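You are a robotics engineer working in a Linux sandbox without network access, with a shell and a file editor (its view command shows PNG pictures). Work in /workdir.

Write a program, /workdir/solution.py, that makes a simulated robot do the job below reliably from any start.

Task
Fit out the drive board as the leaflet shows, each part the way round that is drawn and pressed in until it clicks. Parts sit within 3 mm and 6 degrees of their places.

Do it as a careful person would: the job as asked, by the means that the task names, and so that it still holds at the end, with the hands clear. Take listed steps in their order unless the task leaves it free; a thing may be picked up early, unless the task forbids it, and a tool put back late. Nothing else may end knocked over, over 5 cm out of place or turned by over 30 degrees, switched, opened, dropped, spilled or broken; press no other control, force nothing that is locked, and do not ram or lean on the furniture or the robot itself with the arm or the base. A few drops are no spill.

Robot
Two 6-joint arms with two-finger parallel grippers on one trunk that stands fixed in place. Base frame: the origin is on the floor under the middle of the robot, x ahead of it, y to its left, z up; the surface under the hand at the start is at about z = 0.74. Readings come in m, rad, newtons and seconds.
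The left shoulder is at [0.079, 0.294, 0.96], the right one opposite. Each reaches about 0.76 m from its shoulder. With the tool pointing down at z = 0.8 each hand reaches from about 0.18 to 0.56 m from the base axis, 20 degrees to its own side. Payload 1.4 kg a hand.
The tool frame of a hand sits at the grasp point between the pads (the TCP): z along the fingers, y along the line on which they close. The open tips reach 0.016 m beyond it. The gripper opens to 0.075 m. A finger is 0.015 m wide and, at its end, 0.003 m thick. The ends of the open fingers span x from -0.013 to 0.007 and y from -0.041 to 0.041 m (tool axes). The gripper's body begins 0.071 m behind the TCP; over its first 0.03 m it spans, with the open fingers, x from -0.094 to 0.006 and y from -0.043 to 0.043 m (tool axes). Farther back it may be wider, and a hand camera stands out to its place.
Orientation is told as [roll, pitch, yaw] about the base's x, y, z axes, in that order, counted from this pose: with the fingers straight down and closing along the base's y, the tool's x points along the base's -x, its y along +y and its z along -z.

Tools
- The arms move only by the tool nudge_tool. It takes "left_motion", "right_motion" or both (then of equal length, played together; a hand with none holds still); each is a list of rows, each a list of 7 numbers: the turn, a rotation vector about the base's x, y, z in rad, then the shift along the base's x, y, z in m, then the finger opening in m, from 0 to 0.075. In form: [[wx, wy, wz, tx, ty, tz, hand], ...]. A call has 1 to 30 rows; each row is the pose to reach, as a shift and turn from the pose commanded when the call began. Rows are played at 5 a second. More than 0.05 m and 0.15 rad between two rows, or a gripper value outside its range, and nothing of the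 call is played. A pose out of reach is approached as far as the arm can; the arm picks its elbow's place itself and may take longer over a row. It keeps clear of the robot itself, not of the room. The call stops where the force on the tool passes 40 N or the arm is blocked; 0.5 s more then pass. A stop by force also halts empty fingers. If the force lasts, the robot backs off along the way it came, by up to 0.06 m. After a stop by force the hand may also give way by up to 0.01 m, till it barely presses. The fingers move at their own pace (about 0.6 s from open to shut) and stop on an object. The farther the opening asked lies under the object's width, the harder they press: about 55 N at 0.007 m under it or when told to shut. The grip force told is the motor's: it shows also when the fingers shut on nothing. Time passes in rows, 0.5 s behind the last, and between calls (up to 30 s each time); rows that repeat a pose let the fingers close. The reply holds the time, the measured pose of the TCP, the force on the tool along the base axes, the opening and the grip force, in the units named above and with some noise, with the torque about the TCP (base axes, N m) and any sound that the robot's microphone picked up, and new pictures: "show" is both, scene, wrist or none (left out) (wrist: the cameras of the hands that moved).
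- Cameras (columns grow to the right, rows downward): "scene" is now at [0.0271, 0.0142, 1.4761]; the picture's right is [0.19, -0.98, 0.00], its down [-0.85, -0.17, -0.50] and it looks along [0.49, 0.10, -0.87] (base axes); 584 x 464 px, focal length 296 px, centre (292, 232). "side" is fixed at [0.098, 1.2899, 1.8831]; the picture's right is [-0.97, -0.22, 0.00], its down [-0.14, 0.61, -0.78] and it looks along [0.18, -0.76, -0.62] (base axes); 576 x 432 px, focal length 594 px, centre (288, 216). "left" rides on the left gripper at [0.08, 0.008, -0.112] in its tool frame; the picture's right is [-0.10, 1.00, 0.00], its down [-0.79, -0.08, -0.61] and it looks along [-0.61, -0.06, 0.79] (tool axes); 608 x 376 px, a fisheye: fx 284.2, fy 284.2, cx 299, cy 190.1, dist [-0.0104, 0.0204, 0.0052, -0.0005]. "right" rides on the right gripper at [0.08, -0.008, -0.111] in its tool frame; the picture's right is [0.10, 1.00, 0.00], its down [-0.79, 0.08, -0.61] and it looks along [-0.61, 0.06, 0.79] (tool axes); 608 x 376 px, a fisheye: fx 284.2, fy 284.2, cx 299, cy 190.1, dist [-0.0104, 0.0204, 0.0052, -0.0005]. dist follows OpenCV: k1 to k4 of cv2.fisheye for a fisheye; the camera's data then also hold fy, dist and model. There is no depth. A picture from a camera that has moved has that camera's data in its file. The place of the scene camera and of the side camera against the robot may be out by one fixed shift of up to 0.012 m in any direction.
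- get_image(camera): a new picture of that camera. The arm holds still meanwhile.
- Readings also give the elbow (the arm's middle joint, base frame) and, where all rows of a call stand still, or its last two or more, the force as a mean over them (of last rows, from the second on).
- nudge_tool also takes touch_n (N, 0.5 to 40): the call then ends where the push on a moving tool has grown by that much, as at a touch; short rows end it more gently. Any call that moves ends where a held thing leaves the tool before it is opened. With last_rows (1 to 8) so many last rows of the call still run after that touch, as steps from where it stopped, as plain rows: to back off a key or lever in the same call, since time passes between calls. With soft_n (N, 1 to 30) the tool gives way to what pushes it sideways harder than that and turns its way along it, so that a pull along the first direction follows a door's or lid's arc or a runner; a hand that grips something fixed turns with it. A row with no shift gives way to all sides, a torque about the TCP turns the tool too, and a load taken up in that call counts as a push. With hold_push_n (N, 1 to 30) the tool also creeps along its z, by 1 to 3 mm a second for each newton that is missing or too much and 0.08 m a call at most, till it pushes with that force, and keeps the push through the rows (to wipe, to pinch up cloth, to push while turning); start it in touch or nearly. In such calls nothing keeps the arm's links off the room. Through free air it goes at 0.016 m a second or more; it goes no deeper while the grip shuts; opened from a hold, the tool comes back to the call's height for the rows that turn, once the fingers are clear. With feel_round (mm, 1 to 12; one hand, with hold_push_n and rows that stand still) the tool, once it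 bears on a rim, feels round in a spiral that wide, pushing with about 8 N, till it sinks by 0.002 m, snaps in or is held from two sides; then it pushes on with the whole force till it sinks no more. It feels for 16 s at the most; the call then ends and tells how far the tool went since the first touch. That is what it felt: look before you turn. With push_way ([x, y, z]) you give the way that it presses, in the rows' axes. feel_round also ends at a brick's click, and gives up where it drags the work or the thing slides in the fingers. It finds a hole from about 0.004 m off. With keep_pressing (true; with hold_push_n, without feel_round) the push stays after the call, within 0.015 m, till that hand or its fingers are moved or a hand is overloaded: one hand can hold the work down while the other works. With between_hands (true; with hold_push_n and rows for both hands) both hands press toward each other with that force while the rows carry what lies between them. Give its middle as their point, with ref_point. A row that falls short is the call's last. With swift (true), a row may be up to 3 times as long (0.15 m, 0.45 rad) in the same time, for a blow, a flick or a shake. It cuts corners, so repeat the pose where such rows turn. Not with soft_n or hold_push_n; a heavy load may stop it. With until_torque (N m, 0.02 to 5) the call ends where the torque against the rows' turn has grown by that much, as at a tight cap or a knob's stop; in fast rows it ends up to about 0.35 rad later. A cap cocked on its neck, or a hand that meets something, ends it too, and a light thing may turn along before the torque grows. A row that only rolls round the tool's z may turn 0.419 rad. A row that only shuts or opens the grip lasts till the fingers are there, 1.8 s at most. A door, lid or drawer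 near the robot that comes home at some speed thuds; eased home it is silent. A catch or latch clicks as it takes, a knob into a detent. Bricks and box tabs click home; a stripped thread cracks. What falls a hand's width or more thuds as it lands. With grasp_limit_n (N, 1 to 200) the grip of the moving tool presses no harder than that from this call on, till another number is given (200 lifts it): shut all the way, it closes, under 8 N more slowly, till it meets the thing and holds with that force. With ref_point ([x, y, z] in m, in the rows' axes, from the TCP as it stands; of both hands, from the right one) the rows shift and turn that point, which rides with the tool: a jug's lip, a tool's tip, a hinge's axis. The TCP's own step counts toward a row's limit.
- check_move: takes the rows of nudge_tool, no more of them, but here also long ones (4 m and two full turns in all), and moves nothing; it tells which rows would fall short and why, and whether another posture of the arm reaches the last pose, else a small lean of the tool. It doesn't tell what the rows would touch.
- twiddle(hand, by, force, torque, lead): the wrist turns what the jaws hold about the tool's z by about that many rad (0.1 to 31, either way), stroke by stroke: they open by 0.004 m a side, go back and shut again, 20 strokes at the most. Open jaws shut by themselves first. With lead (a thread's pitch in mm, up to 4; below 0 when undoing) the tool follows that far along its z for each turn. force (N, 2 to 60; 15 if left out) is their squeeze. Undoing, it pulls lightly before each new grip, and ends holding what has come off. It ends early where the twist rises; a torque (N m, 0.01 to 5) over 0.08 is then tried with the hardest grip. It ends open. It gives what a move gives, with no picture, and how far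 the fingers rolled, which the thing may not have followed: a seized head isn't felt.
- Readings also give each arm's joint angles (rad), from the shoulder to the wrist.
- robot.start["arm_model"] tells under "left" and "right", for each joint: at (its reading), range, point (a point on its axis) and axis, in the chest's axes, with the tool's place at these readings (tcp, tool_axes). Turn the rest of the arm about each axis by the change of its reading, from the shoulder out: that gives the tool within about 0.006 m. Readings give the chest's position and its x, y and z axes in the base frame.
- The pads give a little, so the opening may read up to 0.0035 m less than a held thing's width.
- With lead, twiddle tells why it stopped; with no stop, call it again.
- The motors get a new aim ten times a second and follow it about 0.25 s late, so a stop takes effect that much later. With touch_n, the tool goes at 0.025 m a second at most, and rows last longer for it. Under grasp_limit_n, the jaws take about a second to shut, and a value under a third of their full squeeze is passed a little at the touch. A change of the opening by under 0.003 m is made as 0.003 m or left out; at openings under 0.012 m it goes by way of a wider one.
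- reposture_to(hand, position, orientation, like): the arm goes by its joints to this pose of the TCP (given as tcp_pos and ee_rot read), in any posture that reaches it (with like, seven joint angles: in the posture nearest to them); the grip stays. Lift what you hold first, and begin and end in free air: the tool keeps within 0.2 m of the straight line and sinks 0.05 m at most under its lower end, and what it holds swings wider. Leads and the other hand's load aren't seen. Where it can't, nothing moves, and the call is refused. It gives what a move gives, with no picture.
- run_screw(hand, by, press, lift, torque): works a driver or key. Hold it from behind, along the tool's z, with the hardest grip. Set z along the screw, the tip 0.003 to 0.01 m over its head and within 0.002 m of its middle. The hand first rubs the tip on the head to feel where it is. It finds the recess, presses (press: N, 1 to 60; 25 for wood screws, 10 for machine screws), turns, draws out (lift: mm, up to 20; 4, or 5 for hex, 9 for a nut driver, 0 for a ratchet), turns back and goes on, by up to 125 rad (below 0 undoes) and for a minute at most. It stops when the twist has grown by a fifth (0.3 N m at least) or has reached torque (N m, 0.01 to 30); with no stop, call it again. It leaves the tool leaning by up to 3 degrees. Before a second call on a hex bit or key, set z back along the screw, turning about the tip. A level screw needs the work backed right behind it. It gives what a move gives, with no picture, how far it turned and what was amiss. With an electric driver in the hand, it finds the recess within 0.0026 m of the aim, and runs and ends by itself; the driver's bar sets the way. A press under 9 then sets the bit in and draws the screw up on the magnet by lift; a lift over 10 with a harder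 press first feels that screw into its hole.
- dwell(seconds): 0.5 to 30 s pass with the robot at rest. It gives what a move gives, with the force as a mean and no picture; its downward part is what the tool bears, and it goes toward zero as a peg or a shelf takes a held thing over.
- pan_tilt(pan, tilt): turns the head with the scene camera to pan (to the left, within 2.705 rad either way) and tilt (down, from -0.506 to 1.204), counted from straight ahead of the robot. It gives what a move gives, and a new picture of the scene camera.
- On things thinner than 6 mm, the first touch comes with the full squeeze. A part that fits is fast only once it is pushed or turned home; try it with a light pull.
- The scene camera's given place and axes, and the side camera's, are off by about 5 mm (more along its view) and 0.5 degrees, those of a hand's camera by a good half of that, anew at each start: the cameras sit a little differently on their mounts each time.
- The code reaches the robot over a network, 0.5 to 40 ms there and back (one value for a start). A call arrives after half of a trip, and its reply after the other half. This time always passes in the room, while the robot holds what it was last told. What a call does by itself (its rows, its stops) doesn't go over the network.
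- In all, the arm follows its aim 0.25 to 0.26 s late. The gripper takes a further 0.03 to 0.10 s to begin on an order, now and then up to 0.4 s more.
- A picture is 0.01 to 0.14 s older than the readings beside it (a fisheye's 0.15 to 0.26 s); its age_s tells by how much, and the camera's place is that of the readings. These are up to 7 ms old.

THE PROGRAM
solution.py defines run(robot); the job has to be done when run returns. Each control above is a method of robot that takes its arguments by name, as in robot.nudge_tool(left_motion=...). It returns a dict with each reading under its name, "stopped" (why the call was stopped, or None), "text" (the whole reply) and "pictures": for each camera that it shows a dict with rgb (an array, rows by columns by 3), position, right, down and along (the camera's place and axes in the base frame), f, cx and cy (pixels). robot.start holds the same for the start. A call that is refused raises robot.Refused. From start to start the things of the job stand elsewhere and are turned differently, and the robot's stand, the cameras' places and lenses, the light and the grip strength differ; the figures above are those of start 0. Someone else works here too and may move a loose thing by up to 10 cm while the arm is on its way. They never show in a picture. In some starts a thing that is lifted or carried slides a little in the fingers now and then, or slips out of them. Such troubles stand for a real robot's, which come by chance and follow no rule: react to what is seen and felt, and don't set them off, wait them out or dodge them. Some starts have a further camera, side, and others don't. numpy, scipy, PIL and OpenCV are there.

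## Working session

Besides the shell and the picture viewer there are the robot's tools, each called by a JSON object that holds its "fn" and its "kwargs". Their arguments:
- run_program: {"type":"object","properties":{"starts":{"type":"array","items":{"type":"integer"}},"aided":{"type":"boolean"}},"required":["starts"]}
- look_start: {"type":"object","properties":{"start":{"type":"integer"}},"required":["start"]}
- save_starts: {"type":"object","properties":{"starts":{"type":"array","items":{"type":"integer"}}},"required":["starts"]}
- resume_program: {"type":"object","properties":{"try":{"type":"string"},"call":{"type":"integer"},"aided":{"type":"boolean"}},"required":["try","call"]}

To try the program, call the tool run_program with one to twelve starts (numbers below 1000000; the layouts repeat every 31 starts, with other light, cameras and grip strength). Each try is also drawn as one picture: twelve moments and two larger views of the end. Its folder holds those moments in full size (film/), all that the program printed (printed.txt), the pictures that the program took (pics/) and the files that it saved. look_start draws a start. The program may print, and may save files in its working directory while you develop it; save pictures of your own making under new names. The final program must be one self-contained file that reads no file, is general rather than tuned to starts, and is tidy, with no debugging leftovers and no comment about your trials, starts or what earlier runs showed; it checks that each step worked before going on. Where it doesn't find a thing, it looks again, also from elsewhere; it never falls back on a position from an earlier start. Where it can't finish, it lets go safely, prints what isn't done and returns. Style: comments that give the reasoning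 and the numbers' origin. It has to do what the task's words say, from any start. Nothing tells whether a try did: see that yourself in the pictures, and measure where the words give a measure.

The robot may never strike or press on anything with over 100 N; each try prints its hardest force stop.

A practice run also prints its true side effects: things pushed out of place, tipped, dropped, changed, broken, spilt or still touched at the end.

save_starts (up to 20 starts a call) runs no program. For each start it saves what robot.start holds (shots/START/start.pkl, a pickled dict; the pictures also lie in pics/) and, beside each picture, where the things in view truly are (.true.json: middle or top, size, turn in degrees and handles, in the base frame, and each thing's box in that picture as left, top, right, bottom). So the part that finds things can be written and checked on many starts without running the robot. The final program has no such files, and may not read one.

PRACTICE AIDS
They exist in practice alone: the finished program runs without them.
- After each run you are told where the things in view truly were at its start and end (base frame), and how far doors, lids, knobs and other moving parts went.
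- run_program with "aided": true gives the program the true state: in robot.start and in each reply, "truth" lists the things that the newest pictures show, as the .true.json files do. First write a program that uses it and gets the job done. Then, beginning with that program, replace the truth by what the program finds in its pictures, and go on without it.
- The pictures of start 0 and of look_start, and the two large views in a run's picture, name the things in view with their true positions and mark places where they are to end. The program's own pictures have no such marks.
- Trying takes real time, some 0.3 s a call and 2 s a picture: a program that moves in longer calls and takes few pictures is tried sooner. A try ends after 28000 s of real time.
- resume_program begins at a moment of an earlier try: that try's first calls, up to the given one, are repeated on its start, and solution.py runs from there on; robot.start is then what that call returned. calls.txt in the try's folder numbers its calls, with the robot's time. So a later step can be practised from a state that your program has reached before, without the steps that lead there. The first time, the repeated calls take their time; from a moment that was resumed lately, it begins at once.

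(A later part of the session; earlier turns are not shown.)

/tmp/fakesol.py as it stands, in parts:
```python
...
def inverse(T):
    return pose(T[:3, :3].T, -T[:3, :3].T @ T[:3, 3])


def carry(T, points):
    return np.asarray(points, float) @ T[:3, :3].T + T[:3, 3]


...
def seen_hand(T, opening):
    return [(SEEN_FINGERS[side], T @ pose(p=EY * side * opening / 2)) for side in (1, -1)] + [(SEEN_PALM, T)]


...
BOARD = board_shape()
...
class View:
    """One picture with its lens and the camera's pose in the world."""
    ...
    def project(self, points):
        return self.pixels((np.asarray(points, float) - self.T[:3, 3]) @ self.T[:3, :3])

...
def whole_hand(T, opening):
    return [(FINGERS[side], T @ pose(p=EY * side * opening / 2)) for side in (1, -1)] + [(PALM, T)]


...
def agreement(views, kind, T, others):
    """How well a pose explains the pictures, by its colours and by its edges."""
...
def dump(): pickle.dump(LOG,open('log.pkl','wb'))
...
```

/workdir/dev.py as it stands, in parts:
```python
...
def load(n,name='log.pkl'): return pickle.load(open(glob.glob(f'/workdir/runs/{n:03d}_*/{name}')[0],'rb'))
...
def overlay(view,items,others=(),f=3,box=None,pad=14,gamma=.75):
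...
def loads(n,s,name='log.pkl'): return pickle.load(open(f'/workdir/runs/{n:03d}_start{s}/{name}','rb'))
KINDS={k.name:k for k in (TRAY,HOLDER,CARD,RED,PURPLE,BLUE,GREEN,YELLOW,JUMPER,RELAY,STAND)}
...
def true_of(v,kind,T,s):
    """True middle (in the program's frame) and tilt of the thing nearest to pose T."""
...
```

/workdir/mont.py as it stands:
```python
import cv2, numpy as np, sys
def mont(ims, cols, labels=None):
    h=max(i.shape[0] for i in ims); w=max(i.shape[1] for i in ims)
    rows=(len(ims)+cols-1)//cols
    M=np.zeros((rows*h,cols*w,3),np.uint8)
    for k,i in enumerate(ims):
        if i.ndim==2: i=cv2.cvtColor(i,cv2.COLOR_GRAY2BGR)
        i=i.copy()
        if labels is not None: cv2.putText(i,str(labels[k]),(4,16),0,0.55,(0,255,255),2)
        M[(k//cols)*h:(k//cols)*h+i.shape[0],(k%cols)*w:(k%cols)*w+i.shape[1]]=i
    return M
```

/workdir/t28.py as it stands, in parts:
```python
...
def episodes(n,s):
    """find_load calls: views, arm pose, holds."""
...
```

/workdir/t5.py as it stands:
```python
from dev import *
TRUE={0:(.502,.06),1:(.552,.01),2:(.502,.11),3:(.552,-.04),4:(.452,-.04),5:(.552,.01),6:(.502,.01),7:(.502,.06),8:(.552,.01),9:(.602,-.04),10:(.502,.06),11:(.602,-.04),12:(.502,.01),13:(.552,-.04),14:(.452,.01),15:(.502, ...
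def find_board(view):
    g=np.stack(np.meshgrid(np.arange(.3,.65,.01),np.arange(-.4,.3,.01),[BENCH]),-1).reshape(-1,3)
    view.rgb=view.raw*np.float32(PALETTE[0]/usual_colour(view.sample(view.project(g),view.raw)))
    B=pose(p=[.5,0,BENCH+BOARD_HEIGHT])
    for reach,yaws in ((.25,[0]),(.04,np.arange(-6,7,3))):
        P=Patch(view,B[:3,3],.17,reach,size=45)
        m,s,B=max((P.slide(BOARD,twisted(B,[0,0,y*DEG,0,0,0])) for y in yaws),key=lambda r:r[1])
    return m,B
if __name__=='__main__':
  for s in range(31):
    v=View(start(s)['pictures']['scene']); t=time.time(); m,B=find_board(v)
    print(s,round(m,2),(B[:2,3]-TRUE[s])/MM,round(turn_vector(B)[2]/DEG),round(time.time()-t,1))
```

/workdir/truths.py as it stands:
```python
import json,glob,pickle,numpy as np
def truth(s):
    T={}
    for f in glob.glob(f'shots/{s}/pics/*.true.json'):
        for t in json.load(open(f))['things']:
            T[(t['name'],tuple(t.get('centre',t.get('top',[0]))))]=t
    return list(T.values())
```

```bash
cd /workdir && cat rec.py dbg.py && cat t28.py t26.py t30.py && ls && ls tries 2>/dev/null | tail -30
```

```text
import pickle,time
LOG=[]
def note(*a):
    LOG.append(('note',a))
class Recorder:
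    def __init__(s,r): s.r=r; s.Refused=r.Refused; s.start=r.start; LOG.append(('start',{},r.start))
    def __getattr__(s,n):
        f=getattr(s.r,n)
        def g(**k):
            d=f(**k); LOG.append((n,k,d)); return d
        return g
def dump(): pickle.dump(LOG,open('log.pkl','wb'))
import traceback
U=np.array([DEG]*3+[MM]*3)
np.set_printoptions(precision=1,suppress=True,linewidth=220)
VERB=[0]
def say(level,*a):
    if level<=VERB[0]: print(*a)
    note('say',' '.join(map(str,a)),level)
def desc(t): return f"lean {np.arccos(np.clip(-t[2,2],-1,1))/DEG:.0f} az {np.arctan2(t[1,2],t[0,2])/DEG:.0f} close {np.round(t[:3,1],1)} at {np.round(t[:3,3]*1000)}"
def wrap(cls,name):
    def deco(f):
        old=getattr(cls,name); setattr(cls,name,lambda *a,**k:f(old,*a,**k))
    return deco
def now(s): return f"t{s.arms[0].reply['time_s']:.0f}"
def logview(s,arm,view,tag=''):
    note('look',tag,arm.name,view.T,arm.mount,view.rgb.mean((0,1))/view.raw.mean((0,1)),arm.load and (arm.load.kind.name,arm.load_pose),s.bench.board,[(t.kind.name,t.T) for t in s.bench.things],arm.other.T,arm.other.load and (arm.other.load.kind.name,arm.other.load_pose),view.at)
@wrap(Arm,'picture')
def _(old,arm):
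    v=old(arm); v.at=len(LOG)-1; v.arm=arm
    while LOG[v.at][0]=='note': v.at-=1
    return v
@wrap(Job,'survey')
def _(old,s):
    rv=Bench.review
    def first(b):
        for v in b.views: logview(s,v.arm,v,'survey')
        Bench.review=rv
        if not globals().get('NO_REVIEW'): rv(b)
    Bench.review=first; old(s)
@wrap(Bench,'search')
def _(old,b,kind,hints):
    r=old(b,kind,hints); n=b.lacks(kind); say(2,'  search',kind.name,n,[round(float(a),2) for a,*_ in r],[np.round(carry(T,kind.middle)*1000) for a,T,_ in r[:n]]); return r
@wrap(Job,'look')
def _(old,s,arm):
    T0=arm.T; view=old(s,arm); logview(s,arm,view)
    say(3,f"  {now(s)} look {arm.name[0]} cam {twist_between(T0,arm.T)/U if view.placed else None}"); return view
@wrap(Job,'find_load')
def _(old,s,arm,watched=False):
    H0=arm.hold; r=old(s,arm,watched); note('held',arm.name,watched,arm.load.kind.name,arm.T,H0,arm.hold,r)
    say(2 if arm.hold is not H0 else 3,f"  {now(s)} held{'2' if watched else '1'} {twist_between(arm.T@inverse(H0),arm.load_pose)/U} {r:.2f} w{arm.opening*1000:.1f}"); return r
@wrap(Job,'refit')
def _(old,s,arm,thing):
    T=thing.T; sc=old(s,arm,thing); say(2,f'  {now(s)} refit {twist_between(T,thing.T)/U} {sc:.2f} local {arm.local/U}'); note('part',thing.kind.name,thing.T); return sc
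@wrap(Job,'grasp')
def _(old,s,arm,thing,T,number,span):
    try: old(s,arm,thing,T,number,span)
    finally: say(1,f"{now(s)} grasp {arm.name} {desc(arm.T)} w {span*1000:.1f}/{arm.opening*1000:.1f}")
@wrap(Job,'take')
def _(old,s,thing,pick,aside): say(1,f"{now(s)} take {thing.kind.name} {pick.arm.name} cost {pick.cost:.1f} {'aside' if aside else ''} at {np.round(thing.middle*1000)}"); old(s,thing,pick,aside)
@wrap(Job,'set_down')
def _(old,s,arm,T): say(1,f"{now(s)} stage {desc(T@arm.hold)}"); old(s,arm,T)
@wrap(Job,'hand_over')
def _(old,s,arm,*a): say(1,f"{now(s)} pass"); old(s,arm,*a)
@wrap(Job,'slide')
def _(old,s,thing,arm,axes,way): say(0,f"{now(s)} slide {thing.kind.name} {arm.name} {desc(pose(axes,way[0]))} by {np.round((way[-1]-way[0])*1000)}"); old(s,thing,arm,axes,way)
@wrap(Job,'seek')
def _(old,s,kinds): say(0,f"{now(s)} seek {[k.name for k in kinds]}"); old(s,kinds)
@wrap(Job,'post_watcher')
def _(old,s,arm,T):
    r=old(s,arm,T); say(1 if r else 0,f"  watcher {r} eye {np.round(((arm.other.T@arm.other.mount)-T)[:3,3]*1000)} {desc(arm.other.T)}"); return r
@wrap(Job,'plug')
def _(old,s,arm,seat,goal):
    s.goal=goal; say(1,f"{now(s)} plug {seat.name} {arm.name} {desc(goal@arm.hold)}"); old(s,arm,seat,goal)
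@wrap(Job,'line_up')
def _(old,s,arm,goal,*a):
    n=len(LOG); r=old(s,arm,goal,*a); say(1,f"  lined {twist_between(goal,arm.load_pose)/U} looks {sum(e[0]=='note' and e[1][0]=='look' for e in LOG[n:])}"); return r
@wrap(Job,'let_go')
def _(old,s,arm,T):
    say(2,f"  let go at {twist_between(T,arm.load_pose)/U}")
    return old(s,arm,T)
@wrap(Job,'recover')
def _(old,s):
    say(1,f"{now(s)} TROUBLE {traceback.format_exc()[-200:]}"); old(s)
@wrap(Arm,'press')
def _(old,arm,home,point):
    n=len(LOG); H=arm.reading_for(home); z0=twist_between(H,arm.reading)/U; old(arm,home,point); txt=f'  press {arm.clicked} from {z0}'
    for e in LOG[n:]:
        if e[0]=='nudge_tool':
            d=e[2]; T=pose(Rotation.from_euler("xyz",d[arm.name+"_ee_rot"]).as_matrix()@DOWN,d[arm.name+'_tcp_pos'])
            txt+=f"\n     {twist_between(H,T)/U} F{np.array(d[arm.name+'_wrist_force'])} {d.get('heard') or ''} {d['stopped'] or ''}"
    say(2,txt)
    if not arm.clicked: say(0,f"t{arm.reply['time_s']:.0f} no click {arm.load.kind.name}")
@wrap(Arm,'play')
def _(old,arm,*a,**k):
    old(arm,*a,**k); d=arm.reply
    if d['stopped'] or (d.get('heard') and 'snap' not in str(d['heard'])): say(0,f"  !! t{d['time_s']:.0f} {arm.name} stopped {d['stopped']} heard {d.get('heard')}")
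real_run=run
def run(robot):
    try: real_run(Recorder(robot))
    except Exception: print(traceback.format_exc()[-900:])
    finally: dump()
from t26 import *
def episodes(n,s):
    """find_load calls: views, arm pose, holds."""
    L=loads(n,s); vs=looks(n,s); out=[]; ev=''
    for i,e in enumerate(L):
        if e[0]=='note' and e[1][0]=='say':
            if ' grasp ' in e[1][1]: ev='grasp'
            elif e[1][1].startswith('  press'): ev='press'
        if e[0]=='note' and e[1][0]=='held':
            _,h,w,name,T,H0,H1,score=e[1]; views=[v for v in vs if v.i<i][-1-int(w):]
            k=KINDS[name]; tr=true_of(views[0],k,T@inverse(H0),s)
            out.append(dict(h=h,w=w,k=k,T=T,H0=H0,H1=H1,score=score,views=views,tr=tr,ev=ev,t=views[0].t,s=s)); ev=''
    return out
if __name__=='__main__':
  for s in map(int,sys.argv[2:]):
    last=None; errs=[]
    for e in episodes(int(sys.argv[1]),s):
        if not e['tr']: continue
        c=carry(inverse(e['T']),e['tr'][0]); est=carry(inverse(e['H1']),e['k'].middle); pl=carry(inverse(e['H0']),e['k'].middle)
        if e['ev']=='grasp': errs.append(np.round((c-pl)/MM,0).astype(int).tolist())
        elif last is not None and np.linalg.norm(c-last)>2.2*MM: print(s,f"{e['t']:.0f}",e['k'].name,e['ev'],'moved',np.round((c-last)/MM,1),'placed',e['views'][0].tag)
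        last=c
    print(s,'grasp errors',*[''.join(f'{x:+d}' for x in a) for a in errs if np.abs(a).max()>1],'of',len(errs))
from dev import *
from t5 import TRUE
def heldtrace(n,s,t0,t1):
    for v in looks(n,s):
        if t0<=v.t<=t1:
            h=v.held or v.other_held
            if not h: continue
            k=KINDS[h[0]]; tr=true_of(v,k,h[1],s); c=carry(h[1],k.middle)
            if tr: print(f"{v.t:.0f} {v.h[0]}{'*' if v.held else ' '} true in board {np.round((carry(inverse(v.B),tr[0]))/MM,0)} yaw {tr[2]} tilt {tr[1]} est-true {np.round((c-tr[0])/MM,1)} esttilt {np.arccos(min(1,h[1][2,2]))/DEG:.0f}")
def crops(n,s,times,size=300,r=.04):
    vs=looks(n,s); out=[]
    for t in times:
        v=min(vs,key=lambda v:abs(v.t-t)); h=v.held or v.other_held; k=KINDS[h[0]]; p=carry(h[1],k.middle); uv=v.project(p); q=r*284/np.linalg.norm(v.T[:3,3]-p)
        im=overlay(v,[(k.shape,h[1])],v.scene,size,(*(uv-q),*(uv+q))); cv2.putText(im,f'{v.t:.0f}{v.h[0]}',(3,14),0,.5,(0,255,255)); out.append(im)
    return out
if __name__=='__main__':
    a=sys.argv[1:]; heldtrace(*map(int,a))

def brief(n,s,t0,t1,level=2):
    t=0
    for e in loads(n,s):
        if e[0]!='note': t=e[2].get('time_s',t)
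        elif e[1][0]=='say' and t0<=t<=t1 and e[1][2]<=level and 'search' not in e[1][1]:
            m=e[1][1]; print(m.split()[0]+' TROUBLE '+m.strip().split('\n')[-1][-60:] if 'TROUBLE' in m else m.split('\n')[0][:170])
from t26 import *
def calls(n,s,t0,t1,h):
    for e in loads(n,s):
        if e[0]=='nudge_tool' and t0<=e[2]['time_s']<=t1 and h+'_motion' in e[1]:
            d=e[2]; T=tool(d,h); rows=np.array(e[1][h+'_motion']); q=joints_for(SIDES[h],T)
            tip=carry(T,(0,0,.016))
            print(f"{d['time_s']:.1f} n{len(rows)} cmd {np.round(rows[-1,:6]/U,0)} tip {np.round(tip*1000,0)} F {np.round(d[h+'_wrist_force'],0)} elbow {q[2]-FOREARM_BEND:.2f}",'P' if d['pictures'] else '',[l[:110] for l in d['text'].split('\n') if 'short' in l or 'reach' in l])
if __name__=='__main__': calls(*map(int,sys.argv[1:5]),sys.argv[5])
__pycache__
board.pkl
board2.pkl
build.sh
dbg.py
dev.py
ex1.py
ex2.py
ex3.py
ex4.py
ex5.py
ex6.py
ex7.py
ex8.py
fake.py
fitboard.py
fitfing.py
fitparts.py
fk.sh
kin0.py
lg.py
mont.py
pics
rec.py
runs
sfm.pkl
sfm.py
shots
solution.py
src
src_v1
src_v2
start0
sweep.py
t.py
t1.py
t10.py
t11.py
t12.py
t13.py
t14.py
t15.py
t16.py
t17.py
t18.py
t19.py
t2.py
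t20.py
t21.py
t22.py
t23.py
t24.py
t25.py
t26.py
t27.py
t28.py
t29.py
t3.py
t30.py
t4.py
t5.py
t6.py
t7.py
t8.py
t9.py
truths.py
v
```

```bash
cd /workdir && cat dev.py && sed -n 1,30p t5.py && cat t25.py && cat fake.py fk.sh build.sh && ls runs runs/013* | head -50; df -h . | tail -1
```

```text
import os
os.environ['OMP_NUM_THREADS']=os.environ['OPENBLAS_NUM_THREADS']='1'
import glob,pickle,time,sys
for _f in sorted(glob.glob('/workdir/src/*.py')): exec(compile(open(_f).read(),_f,'exec'))
from mont import mont
from truths import truth
np.set_printoptions(precision=2,suppress=True,linewidth=200)
def load(n,name='log.pkl'): return pickle.load(open(glob.glob(f'/workdir/runs/{n:03d}_*/{name}')[0],'rb'))
def pic(d): return list(d['pictures'].values())[0]
def overlay(view,items,others=(),f=3,box=None,pad=14,gamma=.75):
    im=(255*(np.clip(view.rgb,0,255)/255)**gamma).astype(np.uint8)[...,::-1]
    Es=[Edges(view,s,T,others,2) for s,T in items]
    if box is None:
        uv=np.vstack([view.project(carry(T,s.corners)) for s,T in items]); box=(*(uv.min(0)-pad),*(uv.max(0)+pad))
    x0,y0,x1,y1=[int(v) for v in np.clip(box,0,[im.shape[1]-8,im.shape[0]-8,im.shape[1],im.shape[0]])]
    x1=max(x1,x0+8); y1=max(y1,y0+8)
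    if f>20: f=f/max(x1-x0,y1-y0)
    im=cv2.resize(np.ascontiguousarray(im[y0:y1,x0:x1]),None,fx=f,fy=f,interpolation=cv2.INTER_CUBIC)
    for E,(s,T) in zip(Es,items):
        if not len(E.uv): continue
        w=E.match(T,1.)[1]
        for u,a in zip(E.uv,w):
            q=((u-[x0,y0]+.5)*f-.5)
            cv2.circle(im,(int(q[0]*8),int(q[1]*8)),8,(255,255,0) if a>.3 else (255,0,255),-1,cv2.LINE_AA,3)
    return im
R0=np.diag([-1.,1,-1])
def tool(d,h): return pose(Rotation.from_euler('xyz',d[h+'_ee_rot']).as_matrix()@R0,d[h+'_tcp_pos'])
def start(s): return pickle.load(open(f'/workdir/shots/{s}/start.pkl','rb'))
MOUNT0={'left':pose(Rotation.from_matrix([[-0.0975, -0.7867, -0.6096], [0.9952, -0.077, -0.0599], [0.0002, -0.6125, 0.7905]]).as_matrix(),[.0801,.00785,-.1111]),'right':pose(Rotation.from_matrix([[0.0974, -0.7868, -0.6095], [0.9952, 0.0771, 0.0595], [0.0002, -0.6124, 0.7905]]).as_matrix(),[.0801,-.00785,-.1107])}
def mount_of(ds,h):
    vs=[View(d['pictures'][h],MOUNT0[h]) for d in ds]
    f=fit_edges(vs,both_fingers(.075),np.eye(4),stiffness(.05,3),(),(12,6,3))
    return inverse(f.T)@MOUNT0[h]
def hview(d,h,M,T=None):
    v=View(d['pictures'][h],T); v.hand=seen_hand(inverse(M),d[h+'_width']); return v
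def loads(n,s,name='log.pkl'): return pickle.load(open(f'/workdir/runs/{n:03d}_start{s}/{name}','rb'))
KINDS={k.name:k for k in (TRAY,HOLDER,CARD,RED,PURPLE,BLUE,GREEN,YELLOW,JUMPER,RELAY,STAND)}
U=np.array([DEG]*3+[MM]*3)
def looks(n,s):
    L=loads(n,s); out=[]
    for i,e in enumerate(L):
        if e[0]=='note' and e[1][0]=='look':
            _,tag,h,T,M,gain,held,B,*more=e[1]; d=L[more[3]][2] if len(more)>3 else next(x for x in L[i::-1] if x[0]!='note')[2]
            v=View(d['pictures'][h],T,gain); v.hand=seen_hand(inverse(M),d[h+'_width']); v.tag,v.h,v.held,v.B,v.d,v.M,v.i=tag,h,held,B,d,M,i; out.append(v)
            v.t=d['time_s']
            if more:
                v.things=[(KINDS[n],T) for n,T in more[0]]; v.scene=[(BOARD,B)]+[(k.shape,T) for k,T in v.things]; v.other,v.other_held=more[1:3]; v.hand+=[(sh,inverse(v.T)@P) for sh,P in whole_hand(v.other,d[('left' if h=='right' else 'right')+'_width'])]
    return out
def says(n,s,t0=0,t1=1e9,level=2):
    t=0
    for e in loads(n,s):
        if e[0]!='note': t=e[2].get('time_s',t)
        elif e[1][0]=='say' and t0<=t<=t1 and (len(e[1])<3 or e[1][2]<=level): print(e[1][1][:700])
def trace(n,s,word,t0,t1,h,near):
    for e in loads(n,s):
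        if e[0]=='nudge_tool' and t0<=e[2]['time_s']<=t1:
            d=e[2]; ts=[t for t in d.get('truth',[]) if word in t['name']]
            t=min(ts,key=lambda t:np.linalg.norm(np.array(t['centre'])[:2]-near)) if ts else None
            print(round(d['time_s'],1),len(e[1].get(h+'_motion',[])),'P' if d['pictures'] else ' ',np.round(np.array(d[h+'_tcp_pos'])*1000,1),np.round(np.array(d[h+'_ee_rot'])/DEG,1),d[h+'_wrist_force'],d[h+'_width'],t and (t['centre'],t['yaw'],t['tilt']),d.get('heard') or '')
def true_of(v,kind,T,s):
    """True middle (in the program's frame) and tilt of the thing nearest to pose T."""
    from t5 import TRUE
    Bt=pose(p=(*TRUE[s%31],.768)); F=v.B@inverse(Bt); c=carry(T,kind.middle)
    ts=[t for t in v.d.get('truth',[]) if t['name'].split()[-1]==kind.name.split()[-1]]
    if not ts: return None
    t=min(ts,key=lambda t:np.linalg.norm(carry(F,t['centre'])-c))
    return carry(F,t['centre']),t['tilt'],t['yaw']
from dev import *
TRUE={0:(.502,.06),1:(.552,.01),2:(.502,.11),3:(.552,-.04),4:(.452,-.04),5:(.552,.01),6:(.502,.01),7:(.502,.06),8:(.552,.01),9:(.602,-.04),10:(.502,.06),11:(.602,-.04),12:(.502,.01),13:(.552,-.04),14:(.452,.01),15:(.502,.06),16:(.552,.06),17:(.452,.01),18:(.452,-.04),19:(.502,.01),20:(.452,.01),21:(.502,-.04),22:(.552,.01),23:(.502,.11),24:(.502,.01),25:(.552,-.04),26:(.552,-.04),27:(.552,-.04),28:(.502,.01),29:(.452,-.04),30:(.502,.06)}
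def find_board(view):
    g=np.stack(np.meshgrid(np.arange(.3,.65,.01),np.arange(-.4,.3,.01),[BENCH]),-1).reshape(-1,3)
    view.rgb=view.raw*np.float32(PALETTE[0]/usual_colour(view.sample(view.project(g),view.raw)))
    B=pose(p=[.5,0,BENCH+BOARD_HEIGHT])
    for reach,yaws in ((.25,[0]),(.04,np.arange(-6,7,3))):
        P=Patch(view,B[:3,3],.17,reach,size=45)
        m,s,B=max((P.slide(BOARD,twisted(B,[0,0,y*DEG,0,0,0])) for y in yaws),key=lambda r:r[1])
    return m,B
if __name__=='__main__':
  for s in range(31):
    v=View(start(s)['pictures']['scene']); t=time.time(); m,B=find_board(v)
    print(s,round(m,2),(B[:2,3]-TRUE[s])/MM,round(turn_vector(B)[2]/DEG),round(time.time()-t,1))
from dev import *
import re
def presses(n,s):
    L=loads(n,s); t=0; plug=lined=''
    for e in L:
        if e[0]!='note': t=e[2].get('time_s',t); continue
        if e[1][0]!='say': continue
        m=e[1][1]
        if ' plug ' in m: plug=' '.join(m.split()[1:]).split(' close')[0].replace('plug ','').replace('right','R').replace('left','L').replace('lean ','')
        if m.startswith('  lined'): lined=m.split('looks')[1]
        if m.startswith('  press'):
            rows=m.split('\n'); f=[float(re.search(r'F\[(.*?)\]',r).group(1).split()[2]) for r in rows[1:-1]]
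            v=np.array(re.search(r'\[(.*?)\]',rows[0]).group(1).split(),float)
            yield t,plug,lined,'True' in rows[0],v,f,'stopped' in m
if __name__=='__main__':
  for s in map(int,sys.argv[2:]):
    print('start',s)
    for t,plug,lined,ok,v,f,st in presses(int(sys.argv[1]),s):
        print(f"{t:.0f} {plug} n{lined.strip()} {'ok' if ok else 'NO'} {np.linalg.norm(v[:3]):.1f}d {v[3]:.1f},{v[4]:.1f} F",*[f'{a:.0f}' for a in f],'STOP'*st)
"""A crude kinematic stand-in for the robot, to shake out program errors."""
from dev import *
from t5 import TRUE
class Refused(Exception): pass
def inside(shape,T,pts,tol):
    p=carry(inverse(T),pts); out=np.zeros(len(p),bool)
    for s in shape.solids: out|=(p@s.planes[:,:3].T+s.planes[:,3]).max(1)<-tol
    return out
class FakeRobot:
    Refused=Refused
    def __init__(s,layout,seed=0,move=0,slip=0,drop=0):
        s.rng=np.random.default_rng(seed); s.start=start(layout); s.B=pose(p=(*TRUE[layout],.768)); s.time=0; s.move,s.slip,s.drop=move,slip,drop
        s.err={h:Errors(SIDES[h]) for h in SIDES}
        for e in s.err.values(): e.values=e.values+e.SPREAD*s.rng.normal(size=len(e.SPREAD))*.6
        s.read={h:tool(s.start,h) for h in SIDES}; s.cmd=dict(s.read); s.w={h:.075 for h in SIDES}; s.held={h:None for h in SIDES}
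        s.mount={h:inverse(s.read[h])@View(s.start['pictures'][h]).told for h in SIDES}
        s.things=[]; fuses=[BLUE,GREEN,YELLOW]
        for t in truth(layout):
            n=t['name'].split()[-1]; c=np.array(t['centre'] if 'centre' in t else t['top'])
            k={'card':CARD,'relay':RELAY,'jumper':JUMPER,'tray':TRAY,'holder':HOLDER,'stand':STAND}.get(n) or (n=='fuse' and fuses.pop()) or (n=='driver' and (RED if t['size'][1]>.037 else PURPLE))
            if not k: continue
            rest=pose(p=EZ*.008) if k is CARD else max(k.rests,key=lambda r:r[0][2,2])[0] if k in(RED,PURPLE,TRAY,HOLDER,STAND) else max(k.rests,key=lambda r:abs(r[0][2,1]))[0]
            yaw=t['yaw']+90 if rest[2,2]>.9 else t['yaw']+180-np.arctan2(rest[1,2],rest[0,2])/DEG
            s.things.append(Thing(k,pose(turn(EZ*yaw*DEG),(*c[:2],BENCH))@shifted(rest,-carry(rest,k.middle)*[1,1,0]))); s.things[-1].tilt=t['tilt']
        for k,n in WANTED.items():
            if sum(t.kind is k for t in s.things)<n: print('fake lacks',k.name)
        s.leaf=Shape([Solid([(x+190,y,z) for y in ys for x,z in((0,-28),(3,-28),(130,197),(133,197))],'white') for ys in((-130,200),(-520,-220))])
    def T(s,h): return s.err[h].true(s.read[h])
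    def render(s,p,T):
        v=View(p,T); H,W=v.raw.shape[:2]; uv=np.stack(np.meshgrid(np.arange(W),np.arange(H)),-1).reshape(-1,2)
        sc=[(NEXT_TABLE,s.B),(BOARD,s.B),(s.leaf,s.B),(Shape([box((-300,900),2000,(-40,-28.5),'mat',False)]),s.B)]+[(t.kind.shape,t.T) for t in s.things]+[x for h in SIDES for x in seen_hand(s.T(h),s.w[h])]
        hits=cast(sc,T[:3,3],v.rays(uv)); im=np.where(hits[3][:,None]>=0,painted(hits[3],hits[4])[:,0],90)*v.shows(uv,-1)[:,None]
        im=cv2.GaussianBlur(im.reshape(H,W,3),(0,0),.7)*[.9,.85,.8]+s.rng.normal(0,1.5,(H,W,3))
        return np.uint8(im.clip(0,255))
    def reply(s,show=(),**k):
        d=dict(time_s=s.time,stopped=None,text='',pictures={}); d.update(k)
        for h in SIDES:
            d[h+'_tcp_pos']=s.read[h][:3,3].tolist(); d[h+'_ee_rot']=Rotation.from_matrix(s.read[h][:3,:3]@DOWN).as_euler('xyz').tolist(); d[h+'_width']=s.w[h]; d[h+'_wrist_force']=[0,0,0]; d[h+'_grip_force']=55*bool(s.held[h])
        for h in show:
            C=s.read[h]@s.mount[h]; p=dict(s.start['pictures'][h],position=C[:3,3],right=C[:3,0],down=C[:3,1],along=C[:3,2])
            p['rgb']=s.render(p,s.T(h)@s.mount[h]); d['pictures'][h]=p
        return d
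    def pan_tilt(s,pan,tilt):
        p=dict(s.start['pictures']['scene']); C=pose(turn(EZ*pan)@turn(EY*tilt)@np.array([[0,0,1],[-1,0,0],[0,-1,0.]]),(.03,0,1.476))
        p.update(position=C[:3,3],right=C[:3,0],down=C[:3,1],along=C[:3,2]); p['rgb']=s.render(p,shifted(C,[.004,-.005,.003])); d=s.reply(); d['pictures']['scene']=p; return d
    def settle(s,t,rest=None):
        rest=max(t.kind.rests,key=lambda r:r[0][2,:3]@t.T[2,:3])[0] if rest is None else rest
        R=turn(np.cross(t.T[:3,:3]@rest[2,:3],EZ))@t.T[:3,:3]; yaw=R@rest[:3,:3].T; m=t.middle
        z=BENCH+BOARD_HEIGHT*(np.abs(m[:2]-s.B[:2,3])<(.092,.125)).all()
        t.T=pose(turn(EZ*np.arctan2(yaw[1,0],yaw[0,0])),(*m[:2],z))@shifted(rest,-carry(rest,t.kind.middle)*[1,1,0])
    def jaws(s,h,w):
        o='left' if h=='right' else 'right'
        if s.held[h]:
            t=s.held[h][0]
            if w>s.w[h]+.001:
                s.held[h]=None; s.w[h]=w
                if not t.seat and not s.held[o]:
                    if carry(t.T,t.kind.shape.corners)[:,2].min()>BENCH+.004: print('FAKE: let go from',carry(t.T,t.kind.shape.corners)[:,2].min())
                    s.settle(t)
            return
        if w<s.w[h]:
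            T=s.T(h); g=np.array([(x,0,z) for x in(-.006,0,.006) for z in(0,.005,.01,.015)])
            for t in s.things:
                if np.linalg.norm(t.middle-T[:3,3])>.08: continue
                e=[]
                for sg in(1,-1):
                    e.append(min(cast([(t.kind.shape,t.T)],carry(T,p+EY*sg*s.w[h]/2),-sg*T[None,:3,1])[0][0] for p in g))
                if sum(e)<s.w[h]:
                    if not t.seat and not(s.held[o] and s.held[o][0] is t): t.T=shifted(t.T,T[:3,1]*(e[0]-e[1])/2)
                    s.w[h]=s.w[h]-sum(e)-.001; s.held[h]=[t,inverse(T)@t.T]; return
        s.w[h]=w
    def nudge_tool(s,left_motion=None,right_motion=None,show=None,**k):
        h='left' if left_motion else 'right'; rows=np.array(left_motion or right_motion); c0=s.cmd[h]; last=c0; heard=None; stopped=None
        if not 1<=len(rows)<=30 or rows[:,6].min()<0 or rows[:,6].max()>.075: raise Refused('rows')
        for r in rows:
            T=twisted(c0,r[:6]); d,a=gap(last,T); last=T
            if d>.05 or a>.15: raise Refused(f'step {d} {a}')
        for r in rows:
            T=twisted(c0,r[:6]); s.time+=.2; q=joints_for(SIDES[h],T)
            if np.minimum(q-LOWEST-[0,0,.02,0,0,0],HIGHEST-q).min()<0: print('FAKE: out of reach',q); break
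            before=s.T(h); s.cmd[h]=s.read[h]=T; s.jaws(h,r[6]); H=s.held[h]; moved=gap(before,s.T(h))[0]
            if H:
                t=H[0]
                if t.seat: s.read[h]=s.err[h].reading_for(t.T@inverse(H[1])); continue
                if moved>.02 and s.rng.random()<s.slip: H[1]=pose(turn(EY*s.rng.normal()*.1),(s.rng.normal()*.002,0,.003))@H[1]; print('FAKE: slip')
                t.T=s.T(h)@H[1]
                if moved>.02 and s.rng.random()<s.drop:
                    s.held[h]=None; s.w[h]=0; s.settle(t,t.kind.rests[s.rng.integers(len(t.kind.rests))][0]); stopped='held thing left the tool'; print('FAKE: drop',t.middle); break
                for seat in SEATS:
                    G=s.B@seat.T; off=t.T[:3,3]-G[:3,3]
                    if seat.kind is t.kind and np.abs(off[:2]).max()<.012 and off[2]<seat.depth and len(H)==2:
                        G=min((G@pose(turn(EZ*a)) for a in(0,np.pi)[:1+t.kind.either_way]),key=lambda G:gap(G,t.T)[1])
                        ok=np.abs(off[:2]).max()<.0018 and gap(G,t.T)[1]<.07
                        if not ok: print('FAKE: missed',off*1000,gap(G,t.T)[1]/DEG)
                        H.append((seat,ok,G if ok else shifted(t.T,-EZ*off[2])))
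                if len(H)==3:
                    seat,ok,G=H[2]; z=t.T[2,3]-G[2,3]
                    if z>seat.depth+.0005: H.pop()
                    else:
                        if ok and z<-.007: t.seat=seat; heard='snap'
                        t.T=shifted(G,EZ*(0 if t.seat else max(z,.005) if ok else seat.depth)); s.read[h]=s.err[h].reading_for(t.T@inverse(H[1]))
            tips,rest=hand_points(round(s.w[h],4)); P=carry(s.T(h),np.vstack([tips,rest]))
            if P[:,2].min()<BENCH-.001: print('FAKE: bench hit',P[:,2].min())
            if inside(BOARD,s.B,P,.001).any() or inside(s.leaf,s.B,P,0).any(): print('FAKE: board/leaflet hit',s.time)
            for t in s.things:
                if (not H or t is not H[0]) and np.linalg.norm(t.middle-s.T(h)[:3,3])<.2 and inside(t.kind.shape,t.T,P,.001).any():
                    way=(s.T(h)-before)[:3,3]
                    if s.w[h]<.003 and not t.seat and (way[2]<-.5*moved or getattr(s,'drag',None) is t):
                        s.drag=t; t.T=twisted(t.T,np.r_[0,0,s.rng.normal()*.02,way*[1,1,0]*.9])
                    elif s.w[h]<.003 and not t.seat and abs(way[2])<.5*moved:
                        for _ in range(60):
                            if inside(t.kind.shape,t.T,P,0).any(): t.T=twisted(t.T,np.r_[0,0,s.rng.normal()*.02,unit(way*[1,1,0])*.001])
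                    else: print('FAKE: hit',t.kind.name,round(s.time,1))
                if not H and not t.seat and t.kind.grips and t.kind is not CARD and .08<np.linalg.norm(t.middle-s.T(h)[:3,3])<.12 and not any(x and x[0] is t for x in s.held.values()) and s.rng.random()<s.move:
                    R=Relief([(BOARD,s.B),(s.leaf,s.B)]+[(u.kind.shape,u.T) for u in s.things if u is not t])
                    for _ in range(20):
                        N=twisted(t.T,np.r_[0,0,s.rng.uniform(-1,1),s.rng.uniform(-.07,.07,2),0]); m=carry(N,t.kind.middle)
                        if R.room(m[None],40)>0 and m[0]>s.B[0,3]-.23: t.T=N; print('FAKE: moved',t.kind.name); break
        s.time+=.5
        if stopped: s.cmd[h]=s.read[h]
        return s.reply([h] if show=='wrist' else (),heard=heard,stopped=stopped)
if __name__=='__main__':
    G={}; exec(compile(open('/tmp/fakesol.py').read(),'solution.py','exec'),G)
    kw=dict(a.split('=') for a in sys.argv[2:]); rb=FakeRobot(int(sys.argv[1]),**{k:eval(v) for k,v in kw.items()}); os.chdir('/tmp'); t0=time.time()
    G['run'](rb); print('FAKE seated',sum(t.seat is not None for t in rb.things),'time',rb.time,time.time()-t0)
#!/bin/sh
# fk.sh "layout opts" "layout opts"
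cd /workdir; cat src/*.py rec.py dbg.py | sed 's/^VERB=\[0\]/VERB=[1]/' > /tmp/fakesol.py
i=0; for a in "$@"; do i=$((i+1)); echo "$a"; done | xargs -P2 -I{} sh -c 'timeout 1500 python3 -u fake.py {} > "/tmp/f_$(echo {} | tr -d " =.").txt" 2>&1'
for a in "$@"; do echo "== $a"; grep -E "FAKE|Trying|Giving|Not done|Error|slide|seek|no click|watcher False|aside|stage|File" "/tmp/f_$(echo $a | tr -d " =.").txt" | cut -c1-150 | head -${N:-22}; done
#!/bin/sh
cd /workdir; cat src/*.py "$@" > solution.py; python3 -m py_compile solution.py
runs:
003_start5
004_start17
005_start17
006_start17
007_start17
008_start0
008_start11
008_start14
008_start2
008_start21
008_start9
009_start17
010_start17
010_start4
011_start14
011_start17
011_start20
011_start4
012_start11
012_start12
012_start14
012_start15
012_start16
012_start19
012_start2
012_start21
012_start25
012_start27
012_start5
012_start9
013_start11
013_start14
013_start17
013_start20
013_start4
013_start9

runs/013_start11:
calls.txt
film
film.png
log.pkl
pics
printed.txt
solution.py

runs/013_start14:
calls.txt
film
/dev/vda        252G  4.4G   77G   6% /
```

```bash
cd /workdir && cat > t31.py <<'E'
from t28 import *
import pickle
E=[]
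for s in (4,9,11,14,17,20): E+=episodes(13,s)
print(len(E))
rows={}
for e in E:
    if not e['tr']: continue
    k=e['k']; v=e['views']; T0=e['T']@inverse(e['H0']); T1=e['T']@inverse(e['H1'])
    a=agreement(v,k,T0,v[0].scene); rows.setdefault((k.name,e['w']),[]).append(a)
for k,a in sorted(rows.items()): print(k,len(a),np.percentile(a,[0,10,50,90]))
E
time python3 t31.py
```

```text
bash:  5595 Killed                     python3 t31.py

real	4m44.529s
user	0m3.991s
sys	1m46.620s
```

```bash
cd /workdir && free -m && cat > t31.py <<'E'
"""Compact find_load episodes: python3 t31.py RUN START -> ep/RUN_START.pkl"""
from dev import *
from t5 import TRUE
def extract(n,s):
    L=loads(n,s); out=[]; ev=''; seen=[]
    for i,e in enumerate(L):
        if e[0]!='note': continue
        a=e[1]
        if a[0]=='say':
            if ' grasp ' in a[1]: ev='grasp'
            elif a[1].startswith('  press'): ev='press'
            elif a[1].endswith(' pass'): ev='pass'
            elif ' plug ' in a[1]: ev='plug'
        if a[0]=='look':
            _,tag,h,T,M,gain,held,B,things,other,oheld,at=a; d=L[at][2]
            seen.append(dict(h=h,T=T,M=M,gain=gain,B=B,things=things,other=other,pic=d['pictures'][h],w=d[h+'_width'],ow=d[('left' if h=='right' else 'right')+'_width'],truth=d.get('truth',[]),t=d['time_s']))
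        if a[0]=='held':
            _,h,w,name,T,H0,H1,score=a
            out.append(dict(h=h,w=w,name=name,T=T,H0=H0,H1=H1,score=score,vs=seen[-1-int(w):],ev=ev,t=seen[-1]['t'],s=s)); ev=''
    return out
def mk(r):
    v=View(r['pic'],r['T'],r['gain']); v.hand=seen_hand(inverse(r['M']),r['w'])+[(sh,inverse(v.T)@P) for sh,P in whole_hand(r['other'],r['ow'])]
    v.B=r['B']; v.d=dict(truth=r['truth']); v.scene=[(BOARD,r['B'])]+[(KINDS[n].shape,T) for n,T in r['things']]; v.h=r['h']; v.t=r['t']; return v
def eps(n,starts):
    for s in starts:
        for e in pickle.load(open(f'ep/{n}_{s}.pkl','rb')):
            e['k']=KINDS[e['name']]; yield e
def opened(e):
    vs=[mk(r) for r in e['vs']]; return vs,true_of(vs[0],e['k'],e['T']@inverse(e['H0']),e['s'])
if __name__=='__main__':
    os.makedirs('ep',exist_ok=True); n=int(sys.argv[1])
    for s in map(int,sys.argv[2:]):
        E=extract(n,s); pickle.dump(E,open(f'ep/{n}_{s}.pkl','wb')); print(s,len(E))
E
time python3 t31.py 13 4 9 11 14 17 20; ls -la ep
```

```text
               total        used        free      shared  buff/cache   available
Mem:            3984         265        3819          13          48        3719
Swap:              0           0           0
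4 115
9 132
11 73
14 107
17 109
20 77
total 628880
drwxr-xr-x  2 agent agent      4096 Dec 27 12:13 .
drwxr-xr-x 12 agent agent      4096 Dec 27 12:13 ..
-rw-r--r--  1 agent agent  75149627 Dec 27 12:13 13_11.pkl
-rw-r--r--  1 agent agent 109620963 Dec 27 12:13 13_14.pkl
-rw-r--r--  1 agent agent 113757861 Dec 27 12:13 13_17.pkl
-rw-r--r--  1 agent agent  80664586 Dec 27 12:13 13_20.pkl
-rw-r--r--  1 agent agent 126165397 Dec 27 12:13 13_4.pkl
-rw-r--r--  1 agent agent 138575830 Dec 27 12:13 13_9.pkl
real	0m9.941s
user	0m3.144s
sys	0m2.010s
```

```bash
cd /workdir && cat > t32.py <<'E'
from t31 import *
rows={}; ims=[]
for e in eps(13,(4,9,11,14,17,20)):
    vs,tr=opened(e); k=e['k']; T0=e['T']@inverse(e['H0'])
    a=agreement(vs,k,T0,vs[0].scene); rows.setdefault((k.name,e['w']),[]).append(a)
    if 'fuse' in k.name and e['ev'] in('grasp',) and len(ims)<20 and a<.4:
        v=vs[0]; p=carry(T0,k.middle); uv=v.project(p); q=.035*284/np.linalg.norm(v.T[:3,3]-p)
        im=overlay(v,[(k.shape,T0)],v.scene,300,(*(uv-q),*(uv+q))); cv2.putText(im,f"{e['s']} {v.t:.0f}{v.h[0]} {a:.2f}",(3,14),0,.5,(0,255,255)); ims.append(im)
for k,a in sorted(rows.items()): print(k,len(a),np.percentile(a,[0,10,50,90]))
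pickle.dump(ims,open('/tmp/ims.pkl','wb'))
E
time python3 t32.py; cat mont.py
```

```text
('blue fuse', False) 42 [-0.03  0.13  0.3   0.56]
('blue fuse', True) 28 [0.13 0.3  0.43 0.51]
('green fuse', False) 47 [0.07 0.11 0.38 0.77]
('green fuse', True) 28 [0.23 0.28 0.38 0.5 ]
('loop jumper', False) 21 [0.23 0.25 0.49 0.65]
('loop jumper', True) 16 [0.18 0.28 0.39 0.47]
('processor card', False) 16 [0.14 0.19 0.44 0.62]
('processor card', True) 28 [0.29 0.32 0.46 0.56]
('purple driver', False) 45 [0.11 0.27 0.49 0.66]
('purple driver', True) 72 [0.06 0.22 0.41 0.57]
('red driver', False) 38 [0.19 0.29 0.51 0.7 ]
('red driver', True) 80 [0.17 0.31 0.48 0.58]
('relay', False) 51 [0.29 0.46 0.56 0.78]
('relay', True) 45 [0.38 0.41 0.53 0.64]
('yellow fuse', False) 32 [-0.    0.12  0.4   0.55]
('yellow fuse', True) 24 [0.2  0.25 0.33 0.53]
import cv2, numpy as np, sys
def mont(ims, cols, labels=None):
    h=max(i.shape[0] for i in ims); w=max(i.shape[1] for i in ims)
    rows=(len(ims)+cols-1)//cols
    M=np.zeros((rows*h,cols*w,3),np.uint8)
    for k,i in enumerate(ims):
        if i.ndim==2: i=cv2.cvtColor(i,cv2.COLOR_GRAY2BGR)
        i=i.copy()
        if labels is not None: cv2.putText(i,str(labels[k]),(4,16),0,0.55,(0,255,255),2)
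        M[(k//cols)*h:(k//cols)*h+i.shape[0],(k%cols)*w:(k%cols)*w+i.shape[1]]=i
    return M
real	0m36.005s
user	0m26.076s
sys	0m0.919s
```

```bash
cd /workdir && python3 -c "
import pickle,cv2
from mont import mont
cv2.imwrite('v/a.png',mont(pickle.load(open('/tmp/ims.pkl','rb')),5))"
```

```text
(no output)
```

View /workdir/v/a.png

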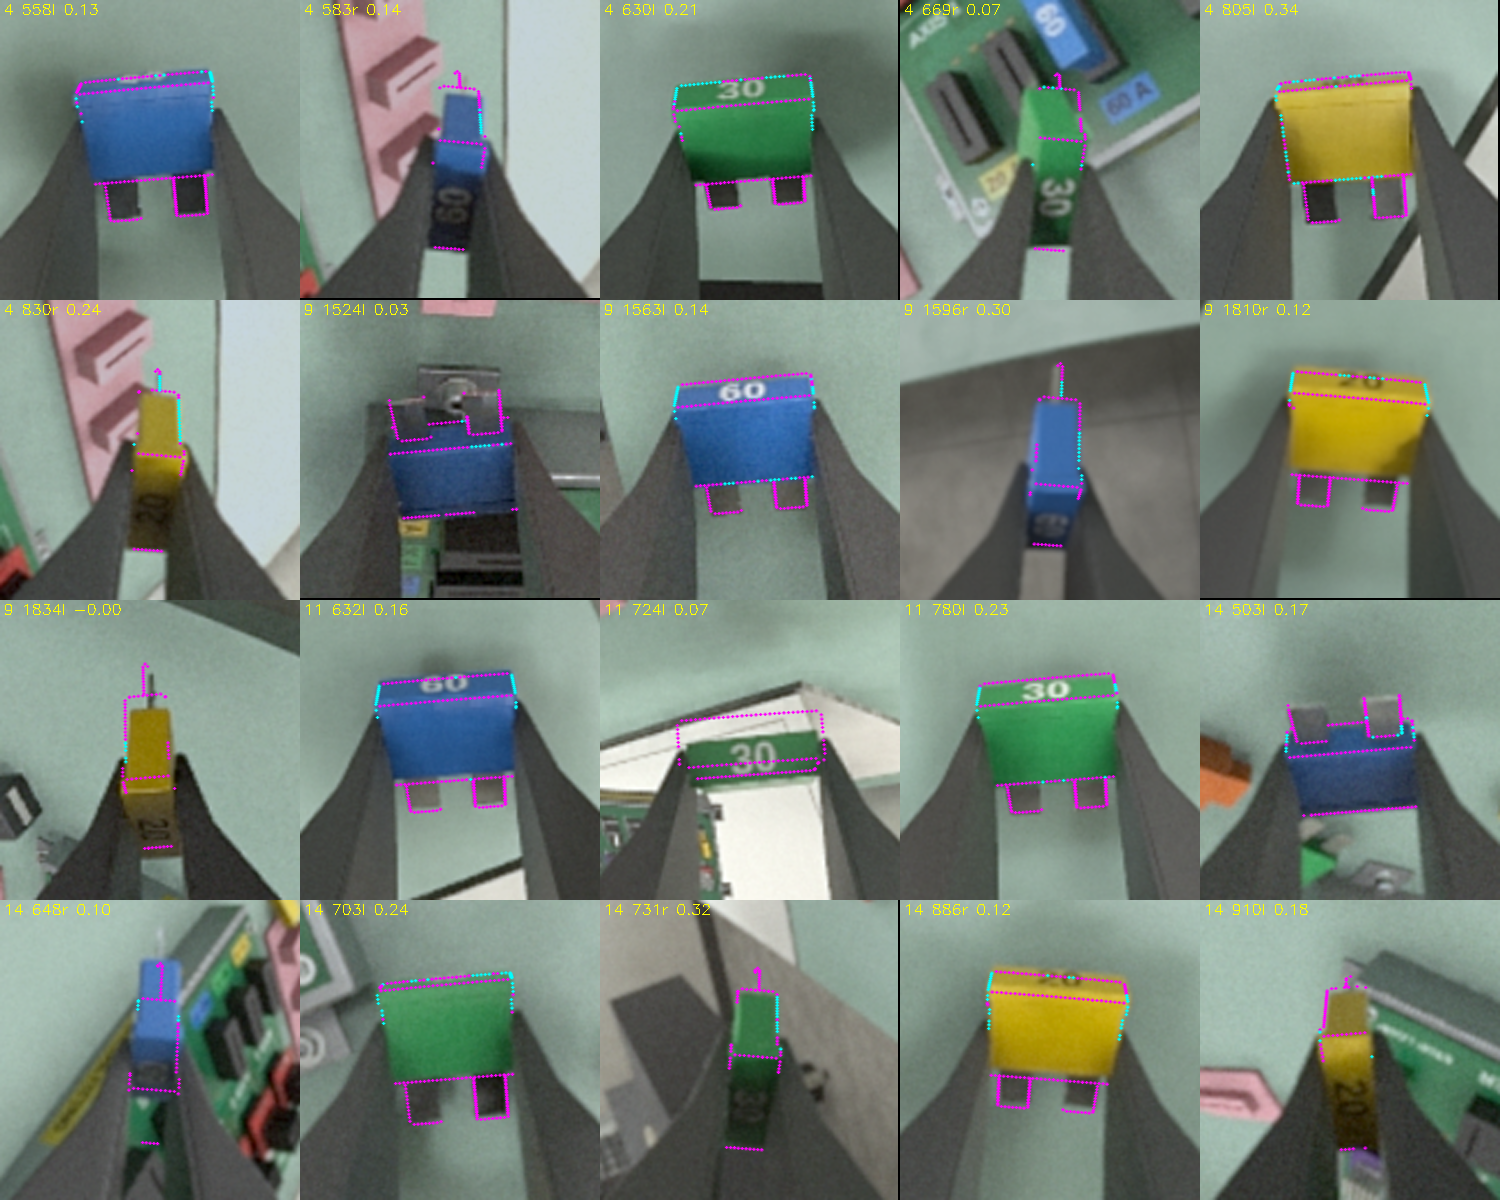

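```bash
cd /workdir && python3 t25.py 13 4 14 17 20 | cut -c1-70 | column -c 200; cat > t33.py <<'E'
from dev import *
for s in map(int,sys.argv[2:]):
    last=''; cnt={}
    for e in loads(int(sys.argv[1]),s):
        if e[0]=='note' and e[1][0]=='say' and e[1][1][0]=='t' and e[1][1].split()[1] in('take','plug','pass','slide','stage','seek'): last=' '.join(e[1][1].split()[:4])
        if e[0]=='note' and e[1][0]=='say' and 'watcher False' in e[1][1]: print(s,last,'NO WATCHER')
        if e[0]=='nudge_tool':
            for l in e[2]['text'].split('\n'):
                if 'out of reach' in l or 'short' in l: cnt.setdefault((last,'meet' if 'meet' in l else l[:150]),[]).append(round(e[2]['time_s']))
    for k,v in cnt.items(): print(s,k,v[:6],len(v))
E
python3 t33.py 13 4 9 11 14 17 20
```

```text
4 ('t630 pass', 'meet') [655, 655, 656, 657, 659, 659] 9
9 ('t1960 plug brake left', 'meet') [1987, 1987, 1988, 2019, 2020, 2021] 9
17 ('t568 pass', 'meet') [587, 588, 589, 589, 593] 5
20 ('t579 pass', 'meet') [599, 600, 601, 602] 4
20 ('t635 pass', 'meet') [653, 657, 659] 3
20 ('t692 pass', 'meet') [710, 711, 714] 3
20 ('t751 pass', 'meet') [771, 772, 773, 773, 775, 776] 8
20 ('t782 pass', 'meet') [806] 1
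20 ('t813 pass', 'meet') [833] 1bash: column: command not found
```

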